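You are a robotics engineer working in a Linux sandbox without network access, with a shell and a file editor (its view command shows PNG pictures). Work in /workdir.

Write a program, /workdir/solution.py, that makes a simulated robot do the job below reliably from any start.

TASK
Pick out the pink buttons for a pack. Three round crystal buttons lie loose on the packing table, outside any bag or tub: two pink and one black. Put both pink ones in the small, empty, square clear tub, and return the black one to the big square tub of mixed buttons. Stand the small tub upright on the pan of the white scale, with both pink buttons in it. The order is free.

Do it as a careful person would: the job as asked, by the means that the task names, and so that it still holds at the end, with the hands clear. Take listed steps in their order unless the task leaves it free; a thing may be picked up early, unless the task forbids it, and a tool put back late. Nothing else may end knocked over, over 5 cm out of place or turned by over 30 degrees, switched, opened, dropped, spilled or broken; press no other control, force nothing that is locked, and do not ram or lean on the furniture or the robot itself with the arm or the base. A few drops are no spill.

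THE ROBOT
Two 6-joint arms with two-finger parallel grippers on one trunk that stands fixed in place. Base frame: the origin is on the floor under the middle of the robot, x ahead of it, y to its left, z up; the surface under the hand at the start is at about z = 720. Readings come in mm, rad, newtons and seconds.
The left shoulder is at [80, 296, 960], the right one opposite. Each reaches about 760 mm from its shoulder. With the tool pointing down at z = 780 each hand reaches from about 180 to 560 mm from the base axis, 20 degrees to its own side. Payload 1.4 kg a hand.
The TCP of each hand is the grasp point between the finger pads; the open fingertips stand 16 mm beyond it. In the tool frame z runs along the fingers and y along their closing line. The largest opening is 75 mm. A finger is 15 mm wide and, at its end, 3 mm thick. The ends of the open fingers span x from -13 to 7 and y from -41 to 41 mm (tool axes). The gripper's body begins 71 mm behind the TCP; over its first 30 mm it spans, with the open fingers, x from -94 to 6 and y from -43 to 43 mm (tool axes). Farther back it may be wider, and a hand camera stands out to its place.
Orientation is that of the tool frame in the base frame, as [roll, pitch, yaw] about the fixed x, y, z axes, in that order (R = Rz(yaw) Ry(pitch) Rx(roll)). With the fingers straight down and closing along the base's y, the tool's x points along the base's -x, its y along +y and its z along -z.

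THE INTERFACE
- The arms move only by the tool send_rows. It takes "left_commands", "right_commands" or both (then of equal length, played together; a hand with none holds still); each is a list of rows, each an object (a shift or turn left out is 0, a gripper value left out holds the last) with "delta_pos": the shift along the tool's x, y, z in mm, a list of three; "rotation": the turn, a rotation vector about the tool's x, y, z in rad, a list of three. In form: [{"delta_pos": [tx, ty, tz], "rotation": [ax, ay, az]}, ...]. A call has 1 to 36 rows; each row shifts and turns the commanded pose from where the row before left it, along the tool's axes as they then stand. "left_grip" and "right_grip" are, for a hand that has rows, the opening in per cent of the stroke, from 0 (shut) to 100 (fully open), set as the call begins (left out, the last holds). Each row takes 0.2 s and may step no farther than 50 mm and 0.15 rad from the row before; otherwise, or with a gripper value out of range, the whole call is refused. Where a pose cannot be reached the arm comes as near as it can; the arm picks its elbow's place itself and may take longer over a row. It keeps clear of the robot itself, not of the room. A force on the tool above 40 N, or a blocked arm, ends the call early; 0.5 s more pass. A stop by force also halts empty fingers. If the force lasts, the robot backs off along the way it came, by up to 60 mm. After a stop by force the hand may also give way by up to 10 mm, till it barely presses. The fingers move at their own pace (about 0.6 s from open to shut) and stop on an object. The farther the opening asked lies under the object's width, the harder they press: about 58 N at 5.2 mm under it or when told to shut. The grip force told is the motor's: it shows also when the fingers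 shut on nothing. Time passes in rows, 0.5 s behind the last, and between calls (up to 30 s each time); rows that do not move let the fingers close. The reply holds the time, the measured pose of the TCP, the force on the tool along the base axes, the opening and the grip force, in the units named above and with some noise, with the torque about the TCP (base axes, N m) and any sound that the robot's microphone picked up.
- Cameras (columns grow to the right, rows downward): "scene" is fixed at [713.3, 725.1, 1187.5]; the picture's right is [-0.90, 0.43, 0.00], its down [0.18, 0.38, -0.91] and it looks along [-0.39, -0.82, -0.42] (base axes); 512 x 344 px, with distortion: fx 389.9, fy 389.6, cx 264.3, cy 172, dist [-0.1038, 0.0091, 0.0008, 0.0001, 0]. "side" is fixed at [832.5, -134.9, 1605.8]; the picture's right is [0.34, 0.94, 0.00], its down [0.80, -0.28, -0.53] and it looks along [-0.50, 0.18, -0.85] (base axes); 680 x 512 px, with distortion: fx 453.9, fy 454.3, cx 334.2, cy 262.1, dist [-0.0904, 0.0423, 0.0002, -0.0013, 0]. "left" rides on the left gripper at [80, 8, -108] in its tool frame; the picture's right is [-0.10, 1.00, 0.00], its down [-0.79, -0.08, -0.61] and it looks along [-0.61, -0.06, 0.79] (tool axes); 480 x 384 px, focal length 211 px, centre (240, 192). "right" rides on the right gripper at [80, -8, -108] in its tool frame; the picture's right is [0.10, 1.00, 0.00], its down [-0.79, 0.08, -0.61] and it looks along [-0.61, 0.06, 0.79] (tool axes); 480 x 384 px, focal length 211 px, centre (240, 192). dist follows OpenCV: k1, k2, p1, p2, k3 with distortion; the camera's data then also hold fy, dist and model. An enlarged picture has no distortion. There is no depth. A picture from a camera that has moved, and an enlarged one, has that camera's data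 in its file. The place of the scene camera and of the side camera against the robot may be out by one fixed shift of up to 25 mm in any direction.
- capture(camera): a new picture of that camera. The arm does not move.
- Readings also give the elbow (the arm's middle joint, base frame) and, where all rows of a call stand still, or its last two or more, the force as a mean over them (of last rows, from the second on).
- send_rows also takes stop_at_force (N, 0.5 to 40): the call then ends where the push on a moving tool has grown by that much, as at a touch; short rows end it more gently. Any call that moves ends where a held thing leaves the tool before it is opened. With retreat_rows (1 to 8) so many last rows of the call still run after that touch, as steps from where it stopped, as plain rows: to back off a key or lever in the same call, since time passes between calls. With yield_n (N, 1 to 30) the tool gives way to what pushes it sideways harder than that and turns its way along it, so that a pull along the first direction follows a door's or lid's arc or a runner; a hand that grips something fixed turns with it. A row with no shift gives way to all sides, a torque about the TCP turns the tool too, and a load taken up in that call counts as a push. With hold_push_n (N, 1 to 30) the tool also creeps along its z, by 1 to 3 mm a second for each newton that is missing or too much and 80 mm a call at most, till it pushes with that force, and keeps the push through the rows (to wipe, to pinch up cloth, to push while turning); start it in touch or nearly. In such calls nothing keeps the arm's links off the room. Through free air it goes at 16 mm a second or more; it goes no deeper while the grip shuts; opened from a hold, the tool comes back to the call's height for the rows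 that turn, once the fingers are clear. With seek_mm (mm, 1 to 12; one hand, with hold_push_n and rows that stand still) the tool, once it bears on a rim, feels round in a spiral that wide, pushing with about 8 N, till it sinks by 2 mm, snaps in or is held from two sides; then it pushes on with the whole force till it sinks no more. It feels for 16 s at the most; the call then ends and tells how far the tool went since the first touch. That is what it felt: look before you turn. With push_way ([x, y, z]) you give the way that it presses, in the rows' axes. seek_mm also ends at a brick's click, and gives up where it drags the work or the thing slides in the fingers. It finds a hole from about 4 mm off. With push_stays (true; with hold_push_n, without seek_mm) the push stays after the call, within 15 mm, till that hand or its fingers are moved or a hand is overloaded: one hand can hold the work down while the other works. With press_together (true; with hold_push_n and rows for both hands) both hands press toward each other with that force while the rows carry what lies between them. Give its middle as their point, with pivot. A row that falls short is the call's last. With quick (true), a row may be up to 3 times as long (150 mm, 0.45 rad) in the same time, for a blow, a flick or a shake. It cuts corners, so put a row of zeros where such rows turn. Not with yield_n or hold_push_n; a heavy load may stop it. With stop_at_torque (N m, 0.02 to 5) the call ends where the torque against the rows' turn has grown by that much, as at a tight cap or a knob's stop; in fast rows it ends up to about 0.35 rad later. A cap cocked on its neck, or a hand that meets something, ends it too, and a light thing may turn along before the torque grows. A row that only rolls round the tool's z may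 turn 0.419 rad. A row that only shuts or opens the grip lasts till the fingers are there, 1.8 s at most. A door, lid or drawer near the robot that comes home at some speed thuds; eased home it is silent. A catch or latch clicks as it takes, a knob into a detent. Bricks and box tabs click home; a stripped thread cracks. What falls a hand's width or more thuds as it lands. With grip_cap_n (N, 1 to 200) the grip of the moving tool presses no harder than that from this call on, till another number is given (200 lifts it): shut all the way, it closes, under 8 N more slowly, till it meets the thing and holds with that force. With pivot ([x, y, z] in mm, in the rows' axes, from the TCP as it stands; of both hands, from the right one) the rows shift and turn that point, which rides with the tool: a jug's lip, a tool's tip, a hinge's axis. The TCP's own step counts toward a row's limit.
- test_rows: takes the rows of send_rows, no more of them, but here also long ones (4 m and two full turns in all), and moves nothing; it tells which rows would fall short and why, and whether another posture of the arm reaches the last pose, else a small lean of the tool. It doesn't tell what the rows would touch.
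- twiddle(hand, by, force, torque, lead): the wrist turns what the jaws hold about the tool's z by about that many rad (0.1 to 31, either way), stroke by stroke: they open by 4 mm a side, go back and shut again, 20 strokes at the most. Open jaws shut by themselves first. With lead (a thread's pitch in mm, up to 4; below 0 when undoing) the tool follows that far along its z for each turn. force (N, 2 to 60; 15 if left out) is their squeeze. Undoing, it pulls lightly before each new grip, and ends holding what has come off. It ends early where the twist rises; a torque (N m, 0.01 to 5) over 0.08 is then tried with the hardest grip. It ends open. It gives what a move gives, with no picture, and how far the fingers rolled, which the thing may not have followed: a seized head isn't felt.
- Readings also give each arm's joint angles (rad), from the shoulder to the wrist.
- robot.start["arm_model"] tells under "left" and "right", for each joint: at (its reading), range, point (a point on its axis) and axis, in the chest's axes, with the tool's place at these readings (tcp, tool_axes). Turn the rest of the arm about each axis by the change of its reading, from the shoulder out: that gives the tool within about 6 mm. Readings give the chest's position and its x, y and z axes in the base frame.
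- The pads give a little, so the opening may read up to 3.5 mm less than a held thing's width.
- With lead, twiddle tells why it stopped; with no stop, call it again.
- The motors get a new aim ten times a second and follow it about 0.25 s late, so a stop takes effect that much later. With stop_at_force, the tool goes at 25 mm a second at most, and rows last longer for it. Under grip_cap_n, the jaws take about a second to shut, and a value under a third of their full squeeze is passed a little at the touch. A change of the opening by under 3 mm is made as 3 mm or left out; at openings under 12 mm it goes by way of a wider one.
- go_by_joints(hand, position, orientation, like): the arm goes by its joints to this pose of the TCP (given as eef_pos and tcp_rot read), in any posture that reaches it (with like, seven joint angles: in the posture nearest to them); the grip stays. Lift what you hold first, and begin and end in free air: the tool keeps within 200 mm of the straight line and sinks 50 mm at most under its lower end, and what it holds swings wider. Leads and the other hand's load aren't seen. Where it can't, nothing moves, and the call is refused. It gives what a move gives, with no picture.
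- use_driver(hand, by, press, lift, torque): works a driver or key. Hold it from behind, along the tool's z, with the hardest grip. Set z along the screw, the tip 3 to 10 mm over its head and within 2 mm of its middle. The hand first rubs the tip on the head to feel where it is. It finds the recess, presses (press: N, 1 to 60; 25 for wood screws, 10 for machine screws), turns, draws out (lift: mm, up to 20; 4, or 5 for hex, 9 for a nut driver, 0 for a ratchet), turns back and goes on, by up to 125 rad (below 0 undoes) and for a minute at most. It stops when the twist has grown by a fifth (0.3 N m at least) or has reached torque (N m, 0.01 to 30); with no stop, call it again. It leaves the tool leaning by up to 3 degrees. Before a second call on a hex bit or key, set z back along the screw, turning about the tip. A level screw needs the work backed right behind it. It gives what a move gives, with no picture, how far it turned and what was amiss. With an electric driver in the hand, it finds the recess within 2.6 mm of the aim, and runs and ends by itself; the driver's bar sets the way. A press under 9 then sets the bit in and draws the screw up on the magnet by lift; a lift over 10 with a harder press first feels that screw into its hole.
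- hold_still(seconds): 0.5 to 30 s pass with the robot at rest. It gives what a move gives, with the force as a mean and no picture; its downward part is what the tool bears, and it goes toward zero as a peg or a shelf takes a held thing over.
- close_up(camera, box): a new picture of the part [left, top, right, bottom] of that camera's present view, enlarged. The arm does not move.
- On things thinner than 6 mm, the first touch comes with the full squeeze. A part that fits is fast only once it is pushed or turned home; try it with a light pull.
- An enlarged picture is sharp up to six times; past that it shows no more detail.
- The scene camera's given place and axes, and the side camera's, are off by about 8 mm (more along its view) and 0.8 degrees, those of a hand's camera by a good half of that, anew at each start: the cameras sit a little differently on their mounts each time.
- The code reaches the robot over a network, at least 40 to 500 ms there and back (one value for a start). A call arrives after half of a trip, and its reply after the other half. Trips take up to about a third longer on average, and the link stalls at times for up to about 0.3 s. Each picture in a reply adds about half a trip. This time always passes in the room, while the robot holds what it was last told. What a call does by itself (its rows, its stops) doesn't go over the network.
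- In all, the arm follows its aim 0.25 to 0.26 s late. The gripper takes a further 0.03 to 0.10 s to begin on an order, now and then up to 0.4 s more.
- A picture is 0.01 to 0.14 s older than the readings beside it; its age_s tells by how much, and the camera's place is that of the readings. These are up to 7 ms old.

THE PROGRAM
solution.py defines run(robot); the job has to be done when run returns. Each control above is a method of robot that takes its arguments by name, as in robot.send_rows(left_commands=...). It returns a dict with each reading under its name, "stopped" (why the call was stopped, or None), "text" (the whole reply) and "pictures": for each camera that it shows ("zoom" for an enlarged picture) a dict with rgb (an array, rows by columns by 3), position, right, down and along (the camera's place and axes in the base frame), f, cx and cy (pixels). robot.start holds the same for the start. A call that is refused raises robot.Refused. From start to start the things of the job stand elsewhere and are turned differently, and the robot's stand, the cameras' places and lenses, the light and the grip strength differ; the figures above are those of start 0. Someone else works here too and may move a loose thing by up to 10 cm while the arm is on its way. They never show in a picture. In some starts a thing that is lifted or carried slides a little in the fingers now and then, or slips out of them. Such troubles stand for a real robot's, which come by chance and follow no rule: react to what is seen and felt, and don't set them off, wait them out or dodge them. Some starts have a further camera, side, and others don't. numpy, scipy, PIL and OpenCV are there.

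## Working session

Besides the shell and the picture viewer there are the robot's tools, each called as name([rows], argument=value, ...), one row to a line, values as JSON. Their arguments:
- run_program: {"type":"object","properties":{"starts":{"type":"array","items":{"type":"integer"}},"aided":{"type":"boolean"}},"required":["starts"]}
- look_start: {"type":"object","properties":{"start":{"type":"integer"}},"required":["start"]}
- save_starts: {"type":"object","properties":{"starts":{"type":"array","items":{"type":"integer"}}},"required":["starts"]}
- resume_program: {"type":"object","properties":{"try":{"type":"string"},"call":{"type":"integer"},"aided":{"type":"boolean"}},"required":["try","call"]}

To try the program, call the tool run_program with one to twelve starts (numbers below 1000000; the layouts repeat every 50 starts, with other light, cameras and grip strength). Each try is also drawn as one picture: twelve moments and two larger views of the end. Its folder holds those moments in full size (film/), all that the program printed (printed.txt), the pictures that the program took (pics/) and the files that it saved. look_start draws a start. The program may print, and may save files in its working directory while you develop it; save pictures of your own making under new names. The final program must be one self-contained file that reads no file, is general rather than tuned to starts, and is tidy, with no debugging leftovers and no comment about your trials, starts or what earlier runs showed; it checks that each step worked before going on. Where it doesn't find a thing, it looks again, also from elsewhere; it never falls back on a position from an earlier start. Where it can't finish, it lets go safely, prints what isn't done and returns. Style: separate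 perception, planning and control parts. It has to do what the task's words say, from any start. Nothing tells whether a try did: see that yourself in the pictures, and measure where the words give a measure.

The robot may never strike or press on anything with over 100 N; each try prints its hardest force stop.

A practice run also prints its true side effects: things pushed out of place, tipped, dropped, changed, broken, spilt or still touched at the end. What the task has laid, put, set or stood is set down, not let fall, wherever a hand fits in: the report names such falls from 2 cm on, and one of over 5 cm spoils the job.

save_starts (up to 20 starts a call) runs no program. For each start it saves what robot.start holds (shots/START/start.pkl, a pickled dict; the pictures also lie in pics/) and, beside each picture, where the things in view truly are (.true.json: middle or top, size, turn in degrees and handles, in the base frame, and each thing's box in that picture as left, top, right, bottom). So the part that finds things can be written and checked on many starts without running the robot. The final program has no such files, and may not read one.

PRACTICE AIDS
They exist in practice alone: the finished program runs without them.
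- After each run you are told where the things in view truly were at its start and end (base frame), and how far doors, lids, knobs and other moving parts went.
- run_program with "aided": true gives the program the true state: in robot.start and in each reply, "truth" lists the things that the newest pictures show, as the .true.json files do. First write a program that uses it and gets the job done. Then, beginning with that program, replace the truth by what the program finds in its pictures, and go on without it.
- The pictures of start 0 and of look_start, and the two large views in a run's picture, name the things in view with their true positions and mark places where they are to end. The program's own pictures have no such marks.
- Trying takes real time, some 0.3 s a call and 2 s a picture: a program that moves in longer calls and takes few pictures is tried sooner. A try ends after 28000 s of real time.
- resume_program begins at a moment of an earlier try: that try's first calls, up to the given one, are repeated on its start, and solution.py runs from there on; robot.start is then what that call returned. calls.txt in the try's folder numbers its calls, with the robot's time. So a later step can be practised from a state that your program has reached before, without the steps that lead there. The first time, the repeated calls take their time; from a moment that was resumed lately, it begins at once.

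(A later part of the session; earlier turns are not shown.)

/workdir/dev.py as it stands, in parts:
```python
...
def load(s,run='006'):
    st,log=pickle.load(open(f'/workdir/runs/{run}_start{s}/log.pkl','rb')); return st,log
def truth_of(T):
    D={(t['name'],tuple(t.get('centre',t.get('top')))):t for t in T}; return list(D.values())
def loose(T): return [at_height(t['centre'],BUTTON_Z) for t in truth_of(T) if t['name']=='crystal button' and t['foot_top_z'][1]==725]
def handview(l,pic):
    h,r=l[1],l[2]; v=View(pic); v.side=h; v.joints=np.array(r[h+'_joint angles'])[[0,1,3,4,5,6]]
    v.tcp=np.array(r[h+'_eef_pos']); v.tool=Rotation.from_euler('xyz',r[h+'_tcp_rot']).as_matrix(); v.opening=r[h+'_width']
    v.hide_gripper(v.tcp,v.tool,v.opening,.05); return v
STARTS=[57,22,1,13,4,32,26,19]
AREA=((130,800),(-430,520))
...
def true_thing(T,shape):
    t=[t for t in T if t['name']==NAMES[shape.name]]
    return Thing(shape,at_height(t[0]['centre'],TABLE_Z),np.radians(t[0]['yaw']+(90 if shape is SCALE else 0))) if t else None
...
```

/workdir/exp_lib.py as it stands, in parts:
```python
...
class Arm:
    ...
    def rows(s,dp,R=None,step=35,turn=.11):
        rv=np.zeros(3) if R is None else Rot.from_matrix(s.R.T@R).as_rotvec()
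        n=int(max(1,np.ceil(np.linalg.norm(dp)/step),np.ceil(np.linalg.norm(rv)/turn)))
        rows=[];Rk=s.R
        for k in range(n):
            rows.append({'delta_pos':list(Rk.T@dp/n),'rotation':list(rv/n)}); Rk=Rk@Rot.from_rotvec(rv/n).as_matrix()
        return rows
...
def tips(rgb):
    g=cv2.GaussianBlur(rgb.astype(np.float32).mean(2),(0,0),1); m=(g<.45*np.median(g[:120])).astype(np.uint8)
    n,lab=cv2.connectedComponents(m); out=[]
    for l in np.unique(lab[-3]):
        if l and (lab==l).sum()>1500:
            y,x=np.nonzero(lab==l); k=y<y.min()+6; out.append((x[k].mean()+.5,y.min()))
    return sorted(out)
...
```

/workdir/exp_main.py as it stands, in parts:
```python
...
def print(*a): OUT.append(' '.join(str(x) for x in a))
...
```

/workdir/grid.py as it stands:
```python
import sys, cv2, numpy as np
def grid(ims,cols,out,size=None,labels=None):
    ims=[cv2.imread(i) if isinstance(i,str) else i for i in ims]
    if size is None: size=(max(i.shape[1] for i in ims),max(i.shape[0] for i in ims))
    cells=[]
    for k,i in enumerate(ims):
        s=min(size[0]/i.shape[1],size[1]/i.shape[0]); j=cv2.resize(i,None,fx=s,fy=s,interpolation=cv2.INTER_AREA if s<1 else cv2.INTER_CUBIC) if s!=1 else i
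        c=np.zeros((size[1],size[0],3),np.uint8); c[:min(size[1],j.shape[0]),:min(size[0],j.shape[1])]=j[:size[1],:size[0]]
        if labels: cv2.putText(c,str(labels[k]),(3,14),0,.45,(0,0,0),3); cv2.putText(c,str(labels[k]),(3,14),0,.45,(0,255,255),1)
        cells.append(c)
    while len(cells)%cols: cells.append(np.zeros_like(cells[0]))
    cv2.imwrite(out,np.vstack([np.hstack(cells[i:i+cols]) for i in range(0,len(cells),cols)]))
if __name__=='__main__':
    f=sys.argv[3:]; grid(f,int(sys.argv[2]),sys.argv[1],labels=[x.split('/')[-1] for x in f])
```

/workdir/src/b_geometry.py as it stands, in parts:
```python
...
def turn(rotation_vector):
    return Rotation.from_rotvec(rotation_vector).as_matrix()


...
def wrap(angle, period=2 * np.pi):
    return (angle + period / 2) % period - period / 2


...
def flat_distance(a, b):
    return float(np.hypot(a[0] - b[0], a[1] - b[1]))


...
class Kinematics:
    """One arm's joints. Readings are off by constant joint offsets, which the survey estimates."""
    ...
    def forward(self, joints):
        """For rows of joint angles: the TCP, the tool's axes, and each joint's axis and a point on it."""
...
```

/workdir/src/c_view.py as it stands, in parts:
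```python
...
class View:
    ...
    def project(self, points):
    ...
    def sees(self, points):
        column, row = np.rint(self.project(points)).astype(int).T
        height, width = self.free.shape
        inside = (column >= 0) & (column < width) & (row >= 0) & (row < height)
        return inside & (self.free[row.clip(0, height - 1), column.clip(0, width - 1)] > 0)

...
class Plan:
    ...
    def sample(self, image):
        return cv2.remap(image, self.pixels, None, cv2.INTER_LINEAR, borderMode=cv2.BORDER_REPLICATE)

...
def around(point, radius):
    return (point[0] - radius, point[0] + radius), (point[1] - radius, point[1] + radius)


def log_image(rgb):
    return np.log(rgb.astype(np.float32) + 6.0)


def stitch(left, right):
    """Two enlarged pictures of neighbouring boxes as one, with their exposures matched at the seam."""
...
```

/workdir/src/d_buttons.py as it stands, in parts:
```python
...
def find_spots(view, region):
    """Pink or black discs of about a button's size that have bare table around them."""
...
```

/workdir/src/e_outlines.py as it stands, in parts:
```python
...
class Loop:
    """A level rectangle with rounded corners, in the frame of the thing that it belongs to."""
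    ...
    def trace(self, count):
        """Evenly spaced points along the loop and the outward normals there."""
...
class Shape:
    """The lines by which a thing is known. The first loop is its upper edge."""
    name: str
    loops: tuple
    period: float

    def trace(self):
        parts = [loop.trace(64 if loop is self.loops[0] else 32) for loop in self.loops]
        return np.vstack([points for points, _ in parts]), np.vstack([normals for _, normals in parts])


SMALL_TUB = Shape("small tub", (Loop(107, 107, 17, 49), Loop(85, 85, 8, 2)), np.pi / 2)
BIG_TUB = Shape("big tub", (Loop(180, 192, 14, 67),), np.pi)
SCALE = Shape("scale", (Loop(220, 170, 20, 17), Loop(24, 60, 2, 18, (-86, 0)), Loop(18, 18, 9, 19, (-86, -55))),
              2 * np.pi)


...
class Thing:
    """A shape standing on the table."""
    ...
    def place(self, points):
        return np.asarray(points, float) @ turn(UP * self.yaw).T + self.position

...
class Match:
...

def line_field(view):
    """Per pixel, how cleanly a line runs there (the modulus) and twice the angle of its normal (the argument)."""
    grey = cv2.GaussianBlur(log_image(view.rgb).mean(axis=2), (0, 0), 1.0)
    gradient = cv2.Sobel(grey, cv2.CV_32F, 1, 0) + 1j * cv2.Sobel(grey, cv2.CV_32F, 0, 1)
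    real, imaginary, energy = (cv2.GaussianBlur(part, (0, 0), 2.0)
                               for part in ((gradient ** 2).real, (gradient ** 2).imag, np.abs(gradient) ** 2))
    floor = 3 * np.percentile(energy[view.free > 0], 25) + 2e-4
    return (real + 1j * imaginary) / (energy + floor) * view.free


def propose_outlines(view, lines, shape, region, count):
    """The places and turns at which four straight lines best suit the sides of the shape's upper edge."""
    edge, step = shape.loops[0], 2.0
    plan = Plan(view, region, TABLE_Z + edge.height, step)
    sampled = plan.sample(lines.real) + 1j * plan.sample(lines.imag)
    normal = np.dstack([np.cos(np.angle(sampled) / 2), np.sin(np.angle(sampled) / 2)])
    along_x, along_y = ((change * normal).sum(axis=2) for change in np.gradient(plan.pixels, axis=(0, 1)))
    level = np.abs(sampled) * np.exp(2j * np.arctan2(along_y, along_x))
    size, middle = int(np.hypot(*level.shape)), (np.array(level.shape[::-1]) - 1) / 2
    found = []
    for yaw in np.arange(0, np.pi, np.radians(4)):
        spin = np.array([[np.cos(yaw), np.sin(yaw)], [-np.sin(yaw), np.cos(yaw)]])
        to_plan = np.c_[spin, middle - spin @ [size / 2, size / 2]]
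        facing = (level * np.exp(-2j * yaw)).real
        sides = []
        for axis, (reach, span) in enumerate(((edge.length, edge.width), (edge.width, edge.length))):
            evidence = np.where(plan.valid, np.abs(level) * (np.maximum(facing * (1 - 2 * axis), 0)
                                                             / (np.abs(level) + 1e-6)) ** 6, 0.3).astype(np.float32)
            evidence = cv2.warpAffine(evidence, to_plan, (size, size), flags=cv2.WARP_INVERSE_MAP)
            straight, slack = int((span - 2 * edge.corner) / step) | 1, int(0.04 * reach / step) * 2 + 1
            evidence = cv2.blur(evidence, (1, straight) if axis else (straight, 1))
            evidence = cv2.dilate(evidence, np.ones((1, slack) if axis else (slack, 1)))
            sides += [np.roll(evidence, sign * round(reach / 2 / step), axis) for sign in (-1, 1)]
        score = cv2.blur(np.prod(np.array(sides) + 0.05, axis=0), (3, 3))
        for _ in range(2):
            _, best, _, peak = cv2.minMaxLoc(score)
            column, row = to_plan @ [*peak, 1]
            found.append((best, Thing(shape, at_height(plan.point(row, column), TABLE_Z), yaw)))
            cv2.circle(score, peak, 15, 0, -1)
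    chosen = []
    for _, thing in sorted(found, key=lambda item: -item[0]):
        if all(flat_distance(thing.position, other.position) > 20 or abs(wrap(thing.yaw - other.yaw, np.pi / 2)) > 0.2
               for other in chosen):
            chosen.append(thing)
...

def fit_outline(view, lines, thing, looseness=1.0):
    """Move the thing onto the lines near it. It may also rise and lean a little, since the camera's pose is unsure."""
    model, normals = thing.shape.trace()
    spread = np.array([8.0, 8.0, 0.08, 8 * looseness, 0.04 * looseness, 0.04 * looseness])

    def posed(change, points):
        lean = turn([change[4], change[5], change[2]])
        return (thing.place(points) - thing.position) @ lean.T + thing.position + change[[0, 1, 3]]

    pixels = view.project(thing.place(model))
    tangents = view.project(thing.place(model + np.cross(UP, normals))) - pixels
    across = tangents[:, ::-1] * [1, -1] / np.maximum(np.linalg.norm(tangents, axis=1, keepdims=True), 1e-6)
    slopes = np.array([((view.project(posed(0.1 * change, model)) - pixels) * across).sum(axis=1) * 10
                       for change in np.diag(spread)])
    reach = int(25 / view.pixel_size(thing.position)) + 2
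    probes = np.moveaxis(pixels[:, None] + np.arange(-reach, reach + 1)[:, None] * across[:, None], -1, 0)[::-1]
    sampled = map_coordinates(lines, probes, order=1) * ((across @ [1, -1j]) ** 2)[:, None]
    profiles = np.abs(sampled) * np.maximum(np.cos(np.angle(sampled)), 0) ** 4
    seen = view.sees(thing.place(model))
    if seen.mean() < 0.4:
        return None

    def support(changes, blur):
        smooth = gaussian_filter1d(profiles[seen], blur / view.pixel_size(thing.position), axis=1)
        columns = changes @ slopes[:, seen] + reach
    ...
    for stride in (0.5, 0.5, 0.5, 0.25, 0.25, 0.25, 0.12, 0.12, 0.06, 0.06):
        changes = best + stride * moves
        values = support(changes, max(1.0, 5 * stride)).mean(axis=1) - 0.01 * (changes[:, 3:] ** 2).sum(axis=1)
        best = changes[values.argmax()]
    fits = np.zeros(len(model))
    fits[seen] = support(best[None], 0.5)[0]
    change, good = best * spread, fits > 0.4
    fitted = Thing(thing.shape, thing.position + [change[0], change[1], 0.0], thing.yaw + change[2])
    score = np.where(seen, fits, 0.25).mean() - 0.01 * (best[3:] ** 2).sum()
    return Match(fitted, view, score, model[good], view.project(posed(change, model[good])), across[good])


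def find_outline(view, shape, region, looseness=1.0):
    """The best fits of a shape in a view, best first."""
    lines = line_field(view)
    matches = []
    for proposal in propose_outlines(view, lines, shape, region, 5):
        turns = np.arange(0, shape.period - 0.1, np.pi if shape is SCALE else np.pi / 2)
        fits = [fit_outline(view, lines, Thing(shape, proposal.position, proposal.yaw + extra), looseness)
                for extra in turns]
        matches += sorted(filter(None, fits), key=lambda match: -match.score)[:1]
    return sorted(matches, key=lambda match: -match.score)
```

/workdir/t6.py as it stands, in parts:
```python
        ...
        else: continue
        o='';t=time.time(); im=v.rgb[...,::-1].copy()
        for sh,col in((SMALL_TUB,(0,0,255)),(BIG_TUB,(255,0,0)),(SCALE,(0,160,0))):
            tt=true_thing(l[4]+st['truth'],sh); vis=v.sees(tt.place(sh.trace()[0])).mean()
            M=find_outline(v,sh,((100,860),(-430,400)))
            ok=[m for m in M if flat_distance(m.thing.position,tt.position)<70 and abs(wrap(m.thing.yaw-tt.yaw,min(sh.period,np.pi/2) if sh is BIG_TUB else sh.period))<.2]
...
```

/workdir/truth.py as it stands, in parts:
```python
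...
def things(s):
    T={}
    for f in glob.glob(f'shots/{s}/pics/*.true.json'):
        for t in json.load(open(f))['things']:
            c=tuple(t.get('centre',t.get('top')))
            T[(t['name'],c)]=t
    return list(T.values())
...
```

```bash
cd /workdir && python - <<'EOF'
import re
s=open('src/e_outlines.py').read()
s=s.replace('''    """The lines by which a thing is known. The first loop is its upper edge."""
    name: str
    loops: tuple
    period: float
''','''    """How a thing is known: its lines (first the upper edge), whether a heap fills it, and a dark mark on it."""
    name: str
    loops: tuple
    period: float
    heaped: bool = False
    mark: Loop = None
''')
s=s.replace('''BIG_TUB = Shape("big tub", (Loop(180, 192, 14, 67),), np.pi)
SCALE = Shape("scale", (Loop(220, 170, 20, 17), Loop(24, 60, 2, 18, (-86, 0)), Loop(18, 18, 9, 19, (-86, -55))),
              2 * np.pi)
''','''BIG_TUB = Shape("big tub", (Loop(180, 192, 14, 67),), np.pi, heaped=True)
TARE_KEY, DISPLAY = Loop(18, 18, 9, 19, (-86, -55)), Loop(24, 60, 2, 18, (-86, 0))
SCALE = Shape("scale", (Loop(220, 170, 20, 17), DISPLAY, TARE_KEY), 2 * np.pi, mark=TARE_KEY)
''')
a=s.index('def line_field'); b=s.index('def propose_outlines')
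s=s[:a]+'''class Texture:
    """Per pixel of a view: `lines`, whose modulus tells how cleanly a line runs there and whose argument is twice
    the angle of its normal, and `speckle`, which is near 1 in a heap of buttons and 0 on plain things."""

    def __init__(self, view):
        self.grey = cv2.GaussianBlur(log_image(view.rgb).mean(axis=2), (0, 0), 1.0)
        gradient = cv2.Sobel(self.grey, cv2.CV_32F, 1, 0) + 1j * cv2.Sobel(self.grey, cv2.CV_32F, 0, 1)
        parts = (gradient ** 2).real, (gradient ** 2).imag, np.abs(gradient) ** 2
        real, imaginary, energy = (cv2.GaussianBlur(part, (0, 0), 2.0) for part in parts)
        floor = 3 * np.percentile(energy[view.free > 0], 25) + 2e-4
        self.lines = (real + 1j * imaginary) / (energy + floor) * view.free
        real, imaginary, energy = (cv2.GaussianBlur(part, (0, 0), 3.0) for part in parts)
        disorder = energy - np.hypot(real, imaginary)
        self.speckle = disorder / (disorder + floor + 0.01)


'''+s[b:]
s=s.replace('def propose_outlines(view, lines,','def propose_outlines(view, texture,')
s=s.replace('sampled = plan.sample(lines.real) + 1j * plan.sample(lines.imag)','sampled = plan.sample(texture.lines.real) + 1j * plan.sample(texture.lines.imag)')
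s=s.replace('''    found = []
    for yaw in''','''    window = (int(0.7 * edge.width / step),) * 2
    share = cv2.blur(plan.valid.astype(np.float32), window)
    speckle = cv2.blur(plan.sample(texture.speckle) * plan.valid, window) / (share + 1e-3)
    filling = (np.minimum(speckle / 0.5, 1) if shape.heaped else np.minimum((1 - speckle) / 0.8, 1)) ** 4 * (share > 0.3)
    found = []
    for yaw in''')
s=s.replace('''        score = cv2.blur(np.prod(np.array(sides) + 0.05, axis=0), (3, 3))
''','''        score = cv2.blur(np.prod(np.array(sides) + 0.05, axis=0), (3, 3))
        score *= cv2.warpAffine(filling, to_plan, (size, size), flags=cv2.WARP_INVERSE_MAP)
''')
s=s.replace('def fit_outline(view, lines,','def fit_outline(view, texture,').replace('map_coordinates(lines, probes','map_coordinates(texture.lines, probes')
s=s.replace('''    score = np.where(seen, fits, 0.25).mean() - 0.01 * (best[3:] ** 2).sum()
''','''    score = np.where(seen, fits, 0.25).mean() - 0.01 * (best[3:] ** 2).sum()

    def read(image, points):
        points = posed(change, points)
        values = map_coordinates(image, view.project(points).T[::-1], order=1)[view.sees(points)]
        return values.mean() if len(values) > 0.3 * len(points) else np.nan

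    interior = np.vstack([model[:64] * [size, size, 0.7] for size in (0.15, 0.35, 0.55)])
    if not (read(texture.speckle, interior) > 0.4 if thing.shape.heaped else read(texture.speckle, interior) < 0.35):
        return None
    if thing.shape.mark:
        rim, outward = thing.shape.mark.trace(16)
        if not read(texture.grey, rim + 5 * outward) - read(texture.grey, rim - 3 * outward) > 0.25:
            score *= 0.5
''')
a=s.index('def find_outline')
s=s[:a]+'''def find_outline(view, texture, shape, region, looseness=1.0):
    """The best fits of a shape in a view, best first."""
    matches = []
    for proposal in propose_outlines(view, texture, shape, region, 5):
        turns = np.arange(0, shape.period - 0.1, np.pi if shape.mark else np.pi / 2)
        fits = [fit_outline(view, texture, Thing(shape, proposal.position, proposal.yaw + extra), looseness)
                for extra in turns]
        matches += sorted(filter(None, fits), key=lambda match: -match.score)[:1]
    return sorted(matches, key=lambda match: -match.score)


'''
open('src/e_outlines.py','w').write(s)
s=open('t6.py').read()
s=s.replace("find_outline(v,sh,","find_outline(v,tx,sh,").replace("o='';t=time.time();","o='';t=time.time();tx=Texture(v);")
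open('t6.py','w').write(s)
EOF
python t6.py 1 13 4 32 26 19
```

```text
START 1
  scene  | vis1.0 0.57 d23 y  3 bad0.48 | vis1.0 0.61 d26 y  6 bad0.56 | vis1.0 0.26 d51 y 11 bad0.31 2.1s
   side  | vis1.0 0.81 d14 y -3 bad0.46 | vis1.0 0.78 d21 y  1         | vis1.0 0.77 d21 y  0 bad0.21 2.3s
   left  | vis0.9 0.84 d32 y -2 bad0.47 | vis0.3               bad0.37 | vis0.8 0.21 d33 y -6 bad0.19 1.7s
   left  | vis0.0               bad0.31 | vis0.9 0.68 d26 y 90         | vis0.2               bad0.20 1.7s
   left  | vis0.0               bad0.45 | vis1.0 0.63 d38 y-88 bad0.46 | vis0.9 0.22 d54 y -1 bad0.39 2.0s
  right  | vis0.5               bad0.71 | vis0.3 0.34 d48 y -1 bad0.30 | vis0.7 0.58 d22 y -1 bad0.32 1.7s
  right  | vis0.0               bad0.54 | vis0.5 0.54 d32 y-88         | vis0.3               bad0.25 1.7s
  right  | vis0.9 0.66 d25 y  0 bad0.46 | vis0.7 0.60 d18 y  2 bad0.45 | vis0.5 0.30 d24 y  2 bad0.24 1.9s
START 13
  scene  | vis1.0 0.68 d25 y  3 bad0.49 | vis1.0 0.65 d 6 y 89         | vis1.0 0.27 d33 y -3 bad0.26 1.8s
   side  | vis1.0 0.81 d12 y  0         | vis1.0 0.80 d10 y  1 bad0.59 | vis1.0               bad0.57 1.4s
   left  | vis1.0 0.94 d22 y -4 bad0.49 | vis0.0               bad0.47 | vis0.1               bad0.20 1.6s
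   left  | vis0.0               bad0.41 | vis0.8 0.68 d18 y -3         | vis0.3 0.19 d54 y  2 bad0.25 2.0s
   left  | vis0.1               bad0.52 | vis0.8 0.54 d26 y 83 bad0.40 | vis0.4               bad0.27 1.8s
  right  | vis0.8 0.74 d20 y -4 bad0.52 | vis0.0                       | vis0.6               bad0.28 1.6s
  right  | vis0.0               bad0.43 | vis0.8 0.67 d23 y 89         | vis1.0 0.78 d12 y -1 bad0.22 1.8s
  right  | vis1.0 0.86 d18 y  1 bad0.40 | vis0.3 0.43 d51 y 83         | vis0.8 0.83 d16 y -1 bad0.24 1.6s
START 4
  scene  | vis1.0               bad0.40 | vis1.0               bad0.40 | vis1.0               bad0.41 1.7s
   side  | vis1.0 0.70 d29 y  0 bad0.40 | vis1.0 0.71 d21 y  0         | vis1.0 0.49 d35 y  2 bad0.21 1.8s
   left  | vis0.9 0.69 d18 y  3 bad0.39 | vis0.0               bad0.51 | vis0.7               bad0.16 1.7s
   left  | vis0.2 0.26 d57 y -2 bad0.35 | vis1.0 0.80 d17 y  2 bad0.46 | vis0.2               bad0.19 1.7s
   left  | vis1.0 0.71 d 9 y  3 bad0.34 | vis0.9 0.67 d18 y  1 bad0.51 | vis0.8 0.22 d22 y  1 bad0.19 1.7s
  right  | vis1.0 0.68 d31 y -1 bad0.44 | vis0.0                       | vis0.7 0.47 d29 y  0 bad0.19 1.3s
  right  | vis0.1               bad0.48 | vis0.9 0.77 d32 y 90 bad0.56 | vis0.6               bad0.21 1.4s
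  right  | vis1.0 0.76 d28 y  2 bad0.28 | vis0.6 0.72 d31 y  3         | vis0.5 0.22 d15 y  2 bad0.18 1.9s
START 32
  scene  | vis1.0               bad0.46 | vis0.8 0.67 d25 y  1 bad0.41 | vis1.0 0.48 d22 y -0 bad0.20 1.9s
   side  | vis1.0               bad0.43 | vis1.0 0.75 d13 y  1 bad0.59 | vis1.0 0.27 d22 y  1 bad0.26 2.0s
   left  | vis1.0 0.81 d 3 y  4 bad0.50 | vis0.0                       | vis0.7 0.51 d22 y  3 bad0.22 1.7s
   left  | vis0.0               bad0.42 | vis0.9 0.78 d 6 y  2         | vis0.2               bad0.22 1.8s
   left  | vis0.4               bad0.46 | vis0.8 0.73 d 6 y  2         | vis0.9 0.56 d 8 y  1 bad0.21 1.8s
  right  | vis1.0 0.84 d24 y  8 bad0.49 | vis0.0                       | vis0.7 0.57 d16 y  7 bad0.19 1.8s
  right  | vis0.0               bad0.46 | vis0.9 0.76 d22 y  6         | vis0.3               bad0.25 1.9s
  right  | vis1.0 0.87 d14 y  8 bad0.42 | vis0.4 0.43 d25 y  6         | vis0.3 0.26 d29 y  5 bad0.22 1.9s
START 26
  scene  | vis1.0 0.45 d33 y -6 bad0.39 | vis1.0 0.63 d33 y  1         | vis1.0 0.20 d68 y  2 bad0.27 1.8s
   side  | vis1.0 0.36 d38 y 11         | vis1.0 0.64 d19 y  0         | vis1.0 0.61 d10 y -1         1.5s
   left  | vis0.9 0.68 d17 y  3 bad0.37 | vis0.0                       | vis0.4               bad0.19 1.4s
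   left  | vis0.2               bad0.40 | vis1.0 0.72 d15 y  4 bad0.47 | vis0.1               bad0.32 1.6s
   left  | vis0.5 0.46 d10 y  2 bad0.39 | vis0.8 0.66 d17 y  4 bad0.53 | vis0.7               bad0.22 1.7s
  right  | vis1.0 0.81 d24 y -0 bad0.50 | vis0.0                       | vis0.3 0.23 d36 y -3 bad0.18 1.6s
  right  | vis0.0               bad0.38 | vis1.0 0.82 d18 y -1 bad0.38 | vis0.5               bad0.24 1.8s
  right  | vis1.0 0.81 d16 y -2 bad0.43 | vis0.7 0.67 d16 y -0 bad0.46 | vis0.2               bad0.20 1.7s
START 19
  scene  | vis1.0 0.43 d48 y -1 bad0.36 | vis1.0 0.55 d41 y  3 bad0.51 | vis1.0 0.50 d38 y  3 bad0.44 1.9s
   side  | vis1.0 0.52 d14 y -1 bad0.30 | vis1.0 0.61 d15 y -2 bad0.72 | vis1.0 0.47 d20 y  2 bad0.29 2.0s
   left  | vis1.0 0.89 d 9 y -2 bad0.48 | vis0.0               bad0.47 | vis0.0               bad0.19 1.8s
   left  | vis0.0               bad0.42 | vis0.8 0.79 d10 y -2         | vis0.2               bad0.24 1.7s
   left  | vis1.0 0.86 d 6 y -2 bad0.51 | vis0.4 0.56 d38 y  6         | vis0.0               bad0.23 1.7s
  right  | vis1.0 0.84 d31 y  0 bad0.39 | vis0.0                       | vis0.0               bad0.18 1.5s
  right  | vis0.1               bad0.37 | vis1.0 0.84 d33 y  3 bad0.49 | vis1.0 0.64 d27 y  3 bad0.20 1.8s
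  right  | vis0.7 0.67 d22 y  2 bad0.39 | vis0.9 0.71 d30 y  2 bad0.49 | vis0.4 0.21 d48 y  3 bad0.17 1.5s
```

```bash
cd /workdir && cat > t7.py <<'EOF'
# observations for all hand views, seeded by the truth
from dev import *
OBS={}
for s in STARTS:
    st,log=load(s); B=loose(st['truth']); OBS[s]=[]
    cols={}
    for l in log:
        if l[0]=='fixed': continue
        v=handview(l,stitch(*l[3][1:3])) if l[0]=='survey' else handview(l,l[3][0]); T=truth_of(l[4]); rows=[]
        for sp in (find_spots(v,AREA) if l[0]!='low' else []):
            C=loose(T) or B; d=[flat_distance(sp.position,b) for b in C]; i=np.argmin(d)
            if d[i]<(60 if l[0]=='survey' else 30) and (len(d)<2 or sorted(d)[1]>d[i]+15): rows.append(('button',np.array([C[i]]*2),np.array([sp.pixel]*2),np.eye(2),None))
        if l[0]!='low':
          tx=Texture(v)
          for sh in(SMALL_TUB,BIG_TUB,SCALE):
            tt=true_thing(T,sh)
            if tt is None or v.sees(tt.place(sh.trace()[0])).mean()<.6: continue
            M=[fit_outline(v,tx,Thing(sh,m.thing.position,m.thing.yaw-wrap(m.thing.yaw-tt.yaw,np.pi/2)*0-(m.thing.yaw-tt.yaw-wrap(m.thing.yaw-tt.yaw,np.pi/2)))) for m in find_outline(v,tx,sh,around(tt.position,220)) if flat_distance(m.thing.position,tt.position)<60 and abs(wrap(m.thing.yaw-tt.yaw,np.pi/2))<.2][:1]
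            if M and M[0] and M[0].score>.6: rows.append((sh.name,tt.place(M[0].points),M[0].pixels,M[0].normals,M[0].points))
        tip=None
        OBS[s].append(dict(tag=l[0],side=v.side,joints=v.joints,pos=v.read_position,axes=v.read_axes,tool=v.tool,tcp=v.tcp,f=v.focal,c=v.centre,rows=rows))
    print(s,[len(o['rows']) for o in OBS[s]])
pickle.dump(OBS,open('v/obs.pkl','wb'))
EOF
python t7.py
```

```text
57 [2, 2, 5, 1, 3, 0, 1, 1, 2, 1, 2, 2, 0, 1, 1]
22 [1, 3, 3, 1, 3, 0, 0, 1, 1, 4, 1, 1, 0, 3, 2]
1 [2, 2, 3, 1, 2, 0, 1, 2, 2, 0, 2, 1, 2, 1]
13 [1, 4, 2, 1, 3, 0, 2, 1, 1, 3, 4, 1, 0, 4, 1]
4 [3, 3, 5, 3, 1, 4, 2, 4, 1, 3, 1, 0, 0, 2]
32 [4, 1, 3, 2, 0, 2, 0, 3, 1, 4, 1, 3, 1, 1]
26 [1, 3, 3, 2, 0, 2, 0, 3, 1, 2, 2, 2, 2, 3]
19 [2, 3, 4, 1, 2, 2, 2, 2, 2, 3, 2, 1, 1]
```

```bash
cd /workdir && cat > t8.py <<'EOF'
from dev import *
OBS=pickle.load(open('v/obs.pkl','rb'))
np.set_printoptions(precision=2)
def fit(s,h,mode,only=None,verbose=False):
    st,_=ST[s]; K=Kinematics(st['arm_model'][h],np.array([0,0,960.]))
    V=[o for o in OBS[s] if o['side']==h and o['rows']]
    Q=np.array([o['joints'] for o in V]); tcp0,ax0,ja,jp=K.forward(Q)
    # gravity levers
    mass=[(tcp0-ax0[:,:,2]*90,1.0),(jp[:,3],0.8),((jp[:,2]+jp[:,3])/2,1.0),(jp[:,2],0.8)]
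    lever=np.zeros((len(V),6))
    for j in range(6):
        for k,(p,m) in enumerate(mass):
            if j>=3 and k>0 or j==2 and k>2: continue
            lever[:,j]+=m*(np.cross(p-jp[:,j],-UP)*ja[:,j]).sum(1)/1000
    vi=np.concatenate([[i]*len(r[1]) for i,o in enumerate(V) for r in o['rows']])
    R=[r for o in V for r in o['rows']]; gi=np.concatenate([[k]*len(r[1]) for k,r in enumerate(R)])
    P,U,N=[np.vstack([r[k] for r in R]) for k in(1,2,3)]
    w=np.concatenate([[1 if len(r[1])==2 else np.sqrt(6/len(r[1]))]*len(r[1]) for r in R])
    pos,axes,tool,f,c=[np.array([o[k] for o in V]) for k in('pos','axes','tool','f','c')]
    def res(x):
        off=x[:6]*.035+lever*(x[12:18]*.02 if 'flex' in mode else 0)
        t1,a1,_,_=K.forward(Q+off); Rr=a1@ax0.transpose(0,2,1)
        if 'base' in mode: Rb=turn(x[18:21]*.01); tb=x[21:24]*5
        else: Rb=np.eye(3); tb=0
        cp=t1+np.einsum('nij,nj->ni',Rr,pos+tool@(x[6:9]*4.5)-tcp0); cp=(cp-K.base)@Rb.T+K.base+tb; ca=Rb@Rr@axes@turn(x[9:12]*.008)
        L=np.einsum('ni,nij->nj',P-cp[vi],ca[vi]); e=((L[:,:2]/L[:,2:]*f[vi]+c[vi]-U)*N).sum(1)*L[:,2]/f[vi,0]
        return e
    x=np.zeros(24); gw=np.ones(len(R))
    use=np.array([only is None or V[i]['tag'] in only for i in vi])
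    for it in range(8):
        e=res(x); rms=np.sqrt(np.bincount(gi,e*e)/np.bincount(gi)); gw=1/np.sqrt(1+(rms/max(3,30/2**it))**2)
        W=w*gw[gi]/1.0*use
        J=np.array([(res(x+d*1e-3)-e)/1e-3 for d in np.eye(24)]).T*W[:,None]
        x=x-np.linalg.solve(J.T@J+np.eye(24),J.T@(e*W)+x)
    e=res(x); rms=np.sqrt(np.bincount(gi,e*e)/np.bincount(gi))
    tags=[o['tag'][:3]+':'+r[0][:3] for o in V for r in o['rows']]
    return x,rms,tags,lever
ST={s:(load(s)[0],0) for s in STARTS}
for mode in('','flex','base','flex base'):
    A=[];X=[];H=[]
    for s in STARTS:
        for h in SIDES:
            x,rms,tags,lever=fit(s,h,mode); A+=list(rms); X.append(x)
            x2,rms2,_,_=fit(s,h,mode,only=['survey']); H+=[r for r,t in zip(rms2,tags) if not t.startswith('sur')]
    print(mode,'median',np.median(A).round(2),'p90',np.percentile(A,90).round(2),'holdout',np.percentile(H,[50,90]))
    print(' mean',np.mean(X,0)); print(' std ',np.std(X,0))
print(lever)
EOF
python t8.py
```

```text
 median 1.49 p90 2.93 holdout [4.51 9.22]
 mean [ 0.2   0.33 -0.2  -0.42  0.4   0.22  0.62  0.1  -1.33  1.46 -0.    0.07  0.    0.    0.    0.    0.    0.    0.    0.    0.    0.    0.    0.  ]
 std  [0.4  0.21 0.48 0.9  0.79 0.91 1.24 0.83 1.56 1.67 1.55 1.39 0.   0.   0.   0.   0.   0.   0.   0.   0.   0.   0.   0.  ]
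flex median 1.37 p90 2.79 holdout [ 4.7  12.99]
 mean [ 0.2   0.2   0.02 -0.43  0.39  0.21  0.5   0.08 -1.33  1.65 -0.08  0.02  0.    0.14 -0.49  0.06  0.03 -0.    0.    0.    0.    0.    0.    0.  ]
 std  [0.41 0.85 0.8  0.93 0.8  0.92 1.06 0.88 1.51 1.33 1.69 1.51 0.   0.69 0.86 0.87 0.12 0.   0.   0.   0.   0.   0.   0.  ]
base median 1.09 p90 2.19 holdout [4.04 8.02]
 mean [ 0.18  0.46  0.11 -0.33  0.26  0.24  0.74  0.28 -1.17  0.52 -0.44 -0.3   0.    0.    0.    0.    0.    0.   -0.15 -1.01  0.01  0.78 -0.19  0.29]
 std  [0.39 0.37 0.48 1.32 0.93 0.94 1.   0.84 1.16 0.81 0.83 0.73 0.   0.   0.   0.   0.   0.   0.73 0.69 0.12 1.42 0.48 1.46]
flex base median 1.07 p90 2.11 holdout [4.9  8.52]
 mean [ 0.16  0.12  0.28 -0.32  0.24  0.22  0.6   0.24 -1.1   0.61 -0.38 -0.24  0.    0.25 -0.05  0.21  0.05 -0.   -0.12 -0.94  0.02  0.85 -0.22  0.18]
 std  [0.4  0.48 0.51 1.26 0.94 0.95 0.97 0.87 1.12 0.77 0.77 0.68 0.   0.37 0.63 0.56 0.07 0.   0.74 0.71 0.12 1.39 0.52 1.31]
[[ 0.    0.54  0.54 -0.04  0.01 -0.  ]
 [ 0.    0.83  0.59  0.01  0.   -0.  ]
 [ 0.    0.9   0.57 -0.   -0.    0.  ]
 [ 0.    0.79  0.48 -0.04  0.    0.  ]
 [ 0.    1.18  0.52 -0.04  0.   -0.  ]
 [ 0.    1.34  0.56 -0.02 -0.    0.  ]]
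```

```bash
cd /workdir && cat > t8.py <<'EOF'
from dev import *
OBS=pickle.load(open('v/obs.pkl','rb'))
np.set_printoptions(precision=2)
ST={s:load(s)[0] for s in STARTS}
NG=20
class A:
  def __init__(a,s,h):
    st=ST[s]; K=Kinematics(st['arm_model'][h],np.array([0,0,960.])); sg=SIDES[h]
    V=[o for o in OBS[s] if o['side']==h and o['rows']]
    Q=np.array([o['joints'] for o in V]); tcp0,ax0,ja,jp=K.forward(Q)
    mass=[(tcp0-ax0[:,:,2]*90,1.0),(jp[:,3],0.8),((jp[:,2]+jp[:,3])/2,1.0),(jp[:,2],0.8)]
    lever=np.zeros((len(V),6))
    for j in range(6):
        for k,(p,m) in enumerate(mass):
            if j>=3 and k>0 or j==2 and k>2: continue
            lever[:,j]+=m*(np.cross(p-jp[:,j],-UP)*ja[:,j]).sum(1)/1000
    vi=np.concatenate([[i]*len(r[1]) for i,o in enumerate(V) for r in o['rows']])
    R=[r for o in V for r in o['rows']]; gi=np.concatenate([[k]*len(r[1]) for k,r in enumerate(R)])
    P,U,N=[np.vstack([r[k] for r in R]) for k in(1,2,3)]
    D=np.zeros((len(P),3,9)); i=0
    for r in R:
        n=len(r[1])
        if r[4] is not None:
            c=np.linalg.lstsq(np.c_[r[4][:,:2],np.ones(n)],r[1][:,:2],rcond=None)[0][2]; rad=r[1][:,:2]-c
            k={'small tub':0,'big tub':4,'scale':6}[r[0]]+2*((r[4][:,2]<10)&(r[0]=='small tub'))
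            m=np.abs(r[4][:,:2]).max(1)
            for q in range(n): D[i+q,:2,k[q]]=rad[q]/m[q]; D[i+q,2,k[q]+1]=1
        else: D[i:i+n,2,8]=1
        i+=n
    a.w=np.concatenate([[1 if len(r[1])==2 else np.sqrt(6/len(r[1]))]*len(r[1]) for r in R]); a.gi=gi
    pos,axes,tool,f,c=[np.array([o[k] for o in V]) for k in('pos','axes','tool','f','c')]
    a.tags=np.array([o['tag'][:3]+':'+r[0][:3] for o in V for r in o['rows']]); a.sur=np.array([V[i]['tag']=='survey' for i in vi])
    def res(x,g):
        off=x[:6]*.035+lever*np.r_[0,g[9:12],0,0]*.01*(1+.3*x[12])
        t1,a1,_,_=K.forward(Q+off); Rr=a1@ax0.transpose(0,2,1)
        Rb=turn(np.array([g[12]*sg,g[13],0])*.01+x[13:16]*SB[0]); tb=g[14:17]*[1,sg,1]+x[16:19]*SB[1]
        cp=t1+np.einsum('nij,nj->ni',Rr,pos+tool@(x[6:9]*4.5)-tcp0); cp=(cp-K.base)@Rb.T+K.base+tb; ca=Rb@Rr@axes@turn(x[9:12]*.008)
        L=np.einsum('ni,nij->nj',P+D@g[:9]-cp[vi],ca[vi]); return ((L[:,:2]/L[:,2:]*f[vi]*(1+x[19]*SB[2])+c[vi]+g[17:19]-U)*N).sum(1)*L[:,2]/f[vi,0]
    a.res=res; a.x=np.zeros(20)
AR=[A(s,h) for s in STARTS for h in SIDES]
def solve(free,g=None,sur=False):
    g=np.zeros(NG) if g is None else g.copy()
    for a in AR: a.x=np.zeros(20)
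    for it in range(7):
        H=np.eye(len(free))*.01; b=g[free]*.01; keep=[]; cost=0
        for a in AR:
            e=a.res(a.x,g); a.rms=np.sqrt(np.bincount(a.gi,e*e)/np.bincount(a.gi)); W=a.w/np.sqrt(1+(a.rms/max(3,30/2**it))**2)[a.gi]*(a.sur if sur else 1)
            J=np.array([(a.res(a.x+d*1e-3,g)-e)/1e-3 for d in np.eye(20)]).T*W[:,None]
            G=np.array([(a.res(a.x,g+d*1e-3)-e)/1e-3 for d in np.eye(NG)[free]]).reshape(-1,len(e)).T*W[:,None]
            Hi=np.linalg.inv(J.T@J+np.eye(20)); bx=J.T@(e*W)+a.x; H+=G.T@G-G.T@J@Hi@J.T@G; b+=G.T@(e*W)-G.T@J@Hi@bx; keep.append((Hi,bx,J.T@G)); cost+=((e*W)**2).sum()+a.x@a.x
        dg=-np.linalg.solve(H,b) if free else np.zeros(0); g[free]+=dg
        for a,(Hi,bx,C) in zip(AR,keep): a.x=a.x-Hi@(bx+C@dg)
    r=np.concatenate([a.rms for a in AR]); t=np.concatenate([a.tags for a in AR]); hv=np.array([not k.startswith('sur') for k in t])
    print('cost %.0f'%cost,np.percentile(r,[50,90]),'hover',np.percentile(r[hv],[50,90]),'g',g[free]); return g
if __name__=='__main__':
  for SB in((0,0,0),(0,0,.01),(.01,0,0),(0,4,0),(.01,4,0)):
    print(SB)
    for free in([list(range(9))]+([list(range(12)),list(range(19))] if SB==(0,0,0) else [])):
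        g=solve(free); print('   mean',np.mean([a.x for a in AR],0)); print('   std ',np.std([a.x for a in AR],0)); solve([],g,True)
EOF
python t8.py
```

```text
(0, 0, 0)
cost 1664 [1.28 2.4 ] hover [1.42 2.41] g [ 1.66  0.49  1.2   0.15  2.2  -1.51  0.37 -1.1   1.06]
   mean [ 0.2   0.37 -0.09 -0.49  0.37  0.22  0.92  0.11 -1.93  0.84 -0.06  0.03  0.    0.    0.    0.    0.    0.    0.    0.  ]
   std  [0.42 0.24 0.48 0.85 0.77 0.94 1.26 0.93 1.34 1.86 1.48 1.34 0.   0.   0.   0.   0.   0.   0.   0.  ]
cost 741 [1.44 6.65] hover [3.86 9.07] g []
cost 1654 [1.28 2.37] hover [1.4  2.49] g [ 1.61 -4.45  1.16 -4.82  2.09 -7.04  0.34 -6.64 -4.09 -0.47 -6.95 26.24]
   mean [ 0.29  0.64  0.33 -0.2   0.29  0.29  1.53  0.13 -0.57  0.72 -0.2  -0.08 -0.91  0.    0.    0.    0.    0.    0.    0.  ]
   std  [0.43 0.25 0.42 1.04 0.75 0.96 1.09 1.42 1.19 1.8  1.38 1.36 1.56 0.   0.   0.   0.   0.   0.   0.  ]
cost 664 [1.44 6.27] hover [5.03 7.52] g []
cost 1562 [1.21 2.19] hover [1.48 2.49] g [ 1.43  0.23  0.98 -0.26  1.89 -1.68  0.16 -1.55  0.63 -0.58 -3.6  25.26 -0.15 -1.08  1.64 -0.22  2.62  1.2   3.06]
   mean [ 0.29  0.65  0.14 -0.09  0.21  0.31  1.3   0.34 -0.65 -0.15 -0.13 -0.08 -0.84  0.    0.    0.    0.    0.    0.    0.  ]
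   std  [0.43 0.27 0.46 0.95 0.75 0.97 1.08 1.24 1.15 1.88 1.53 1.42 1.45 0.   0.   0.   0.   0.   0.   0.  ]
cost 592 [1.44 6.6 ] hover [4.61 7.61] g []
(0, 0, 0.01)
cost 1616 [1.25 2.37] hover [1.4  2.39] g [ 1.62  0.05  1.2  -0.35  2.15 -1.99  0.48 -1.27  0.58]
   mean [ 0.21  0.4  -0.04 -0.55  0.37  0.24  0.75  0.16 -1.71  0.69 -0.09 -0.01  0.    0.    0.    0.    0.    0.    0.   -0.65]
   std  [0.43 0.26 0.5  0.8  0.78 0.94 1.31 0.95 1.2  1.6  1.39 1.27 0.   0.   0.   0.   0.   0.   0.   1.1 ]
cost 684 [1.43 6.67] hover [4.09 8.74] g []
(0.01, 0, 0)
cost 1528 [1.11 2.13] hover [1.18 2.15] g [ 1.52  1.04  1.11  0.66  2.12 -0.63  0.31 -0.17  1.68]
   mean [ 0.17  0.72 -0.05 -0.44  0.29  0.2   0.59  0.17 -1.89  0.64 -0.11 -0.02  0.    0.02 -1.28 -0.01  0.    0.    0.    0.  ]
   std  [0.42 0.7  0.48 0.85 0.96 0.93 1.46 0.96 1.25 1.68 1.1  1.03 0.   0.66 1.85 0.13 0.   0.   0.   0.  ]
cost 703 [1.33 5.93] hover [3.7  8.05] g []
(0, 4, 0)
cost 1256 [0.96 1.65] hover [0.93 1.64] g [ 1.61  0.89  1.19  0.29  1.88 -1.39 -0.02 -0.95  1.26]
   mean [ 0.23  0.31  0.03 -0.32  0.33  0.24  1.26  0.14 -1.83  0.17 -0.18 -0.05  0.    0.    0.    0.    1.04 -0.04 -0.    0.  ]
   std  [0.4  0.36 0.44 1.2  0.86 0.96 1.11 0.94 1.06 0.87 0.84 0.76 0.   0.   0.   0.   1.82 0.47 1.17 0.  ]
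cost 627 [1.31 5.09] hover [3.69 6.15] g []
(0.01, 4, 0)
cost 1179 [0.92 1.6 ] hover [0.79 1.59] g [ 1.51  0.86  1.14  0.21  1.8  -1.59 -0.05 -1.02  0.91]
   mean [ 0.19  0.44  0.03 -0.32  0.3   0.23  1.07  0.21 -1.82  0.14 -0.21 -0.1   0.    0.07 -0.43  0.01  0.89 -0.15  0.    0.  ]
   std  [0.4  0.36 0.43 1.2  0.93 0.95 1.01 0.89 1.09 0.82 0.75 0.7  0.   0.63 0.83 0.13 1.73 0.44 1.2  0.  ]
cost 603 [1.27 5.08] hover [3.5  5.91] g []
```

```bash
cd /workdir && cat > t9.py <<'EOF'
from dev import *
from grid import grid
from exp_lib import tips
import t8
t8.SB=(.01,4,0); g=t8.solve(list(range(9)))
ims=[];k=0;TIP={}
for s in STARTS:
    st,log=load(s)
    for h in SIDES:
        l=[l for l in log if l[0]=='survey' and l[1]==h][0]; v=handview(l,l[3][3]); T=tips(v.rgb); im=v.rgb[...,::-1].copy()
        P=np.array([[7,sg*(v.opening/2+1.25),15.5] for sg in(-1,1)])
        for p in v.project(P@v.tool.T+v.tcp): cv2.circle(im,(int(p[0]),int(p[1])),3,(0,0,255),1)
        for p in T: cv2.circle(im,(int(p[0]),int(p[1])),3,(0,255,0),1)
        ims.append(im)
        if len(T)==2:
            U=np.array(T)-.5; TIP[s,h]=(P,U,v.focal,v.centre,(v.read_position-v.tcp)@v.tool,v.tool.T@v.read_axes)
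            x=least_squares(lambda x:(v.project((P-x)@v.tool.T+v.tcp)-U).ravel(),np.zeros(3)).x
            print(s,h,'tips',x,'bundle',t8.AR[k].x[6:9]*4.5,'base',t8.AR[k].x[16:19]*4,np.degrees(t8.AR[k].x[13:15]*.01),'off',np.degrees(t8.AR[k].x[:6]*.035))
        k+=1
pickle.dump(TIP,open('v/tips.pkl','wb'))
grid(ims,4,'v/a.png',size=(360,288))
EOF
python t9.py
```

```text
cost 1179 [0.92 1.6 ] hover [0.79 1.59] g [ 1.51  0.86  1.14  0.21  1.8  -1.59 -0.05 -1.02  0.91]
57 left tips [5.47 4.44 2.19] bundle [ 7.92  8.33 -6.42] base [-2.84 -3.15  6.79] [-0.25 -0.37] off [ 0.92  1.71  0.52 -3.13  2.29  0.4 ]
57 right tips [-2.51  0.2   3.56] bundle [ 3.25 -2.35 -2.51] base [ 5.53  1.25 -6.32] [-0.5  -0.45] off [-0.23  0.09 -0.12  0.61 -1.02 -1.59]
22 left tips [-3.27  2.98 -0.31] bundle [-3.88  8.85 -9.44] base [-4.73 -3.57  5.97] [ 0.22 -0.09] off [ 1.04  1.49 -0.69 -2.09  2.05 -2.12]
22 right tips [1.05 4.4  1.47] bundle [ 8.18  0.61 -4.6 ] base [ 4.5  -0.58 -0.33] [-0.03 -1.05] off [-0.38  1.21  0.08 -0.84 -1.65  1.84]
1 left tips [ 2.99  3.2  -0.37] bundle [ 10.34   6.82 -12.77] base [21.2   0.57 -9.93] [-0.47 -0.61] off [ 0.5   2.51 -1.75  5.76  0.59  0.06]
1 right tips [-0.5   1.17  1.57] bundle [5.87 1.93 0.66] base [ 8.75 -0.21 -1.97] [0.34 0.41] off [ 1.49  0.35 -1.29  1.46  4.35  2.12]
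13 left tips [ 1.18 -1.93 -8.77] bundle [  2.72  -0.57 -14.72] base [ 9.03 -2.47 -6.17] [ 0.55 -1.07] off [-1.19  0.47  0.32  1.97 -2.77  1.71]
13 right tips [2.45 2.24 0.28] bundle [  3.58  -2.31 -10.74] base [ 7.79 -0.77 -3.6 ] [-0.15  0.13] off [ 0.86 -0.61  1.52 -0.73  1.41 -0.88]
4 left tips [ 6.7  -1.46 -7.32] bundle [ 12.21   1.68 -14.86] base [-4.07 -1.82  5.52] [0.32 0.1 ] off [ 0.89  1.54 -0.6  -2.87  0.64 -0.76]
4 right tips [-20.33   7.51  16.98] bundle [-4.72 -4.76 -7.81] base [-0.04  2.22 -0.52] [ 0.32 -0.26] off [ 1.01  1.06  0.83 -2.84  1.55  2.3 ]
32 left tips [  5.87   2.44 -10.17] bundle [  7.73   1.14 -13.77] base [ 1.61 -2.4  -0.6 ] [-0.44 -0.4 ] off [ 0.25  1.14 -0.43 -0.08  1.58 -1.38]
32 right tips [ 1.25 -0.3   0.46] bundle [ 5.87  1.4  -7.61] base [ 9.05  1.28 -1.02] [-0.5  -0.59] off [-1.16  0.41  0.74  1.05 -1.25  3.9 ]
26 left tips [ 5.88  0.99 -2.59] bundle [ 9.43  2.76 -9.61] base [-6.54 -1.11  3.77] [ 0.23 -0.4 ] off [ 0.17  0.99  0.43 -3.86 -0.52 -2.58]
26 right tips [ 2.02  0.32 -0.33] bundle [  4.03  -3.21 -11.65] base [1.5  2.42 1.33] [ 0.24 -0.12] off [ 0.27  0.73  1.19 -2.42 -0.53 -0.53]
19 left tips [ 1.04 -3.72  3.2 ] bundle [ 3.75 -2.1  -7.01] base [ 8.45 -0.21  0.35] [ 0.54 -0.06] off [ 0.02  0.26  0.57  0.3  -0.49  1.74]
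19 right tips [-5.41  0.93  8.53] bundle [ 0.65 -3.4   1.67] base [-2.3  -0.87  6.84] [0.23 0.84] off [ 1.61  0.63 -0.38 -2.41  3.5   3.01]
```

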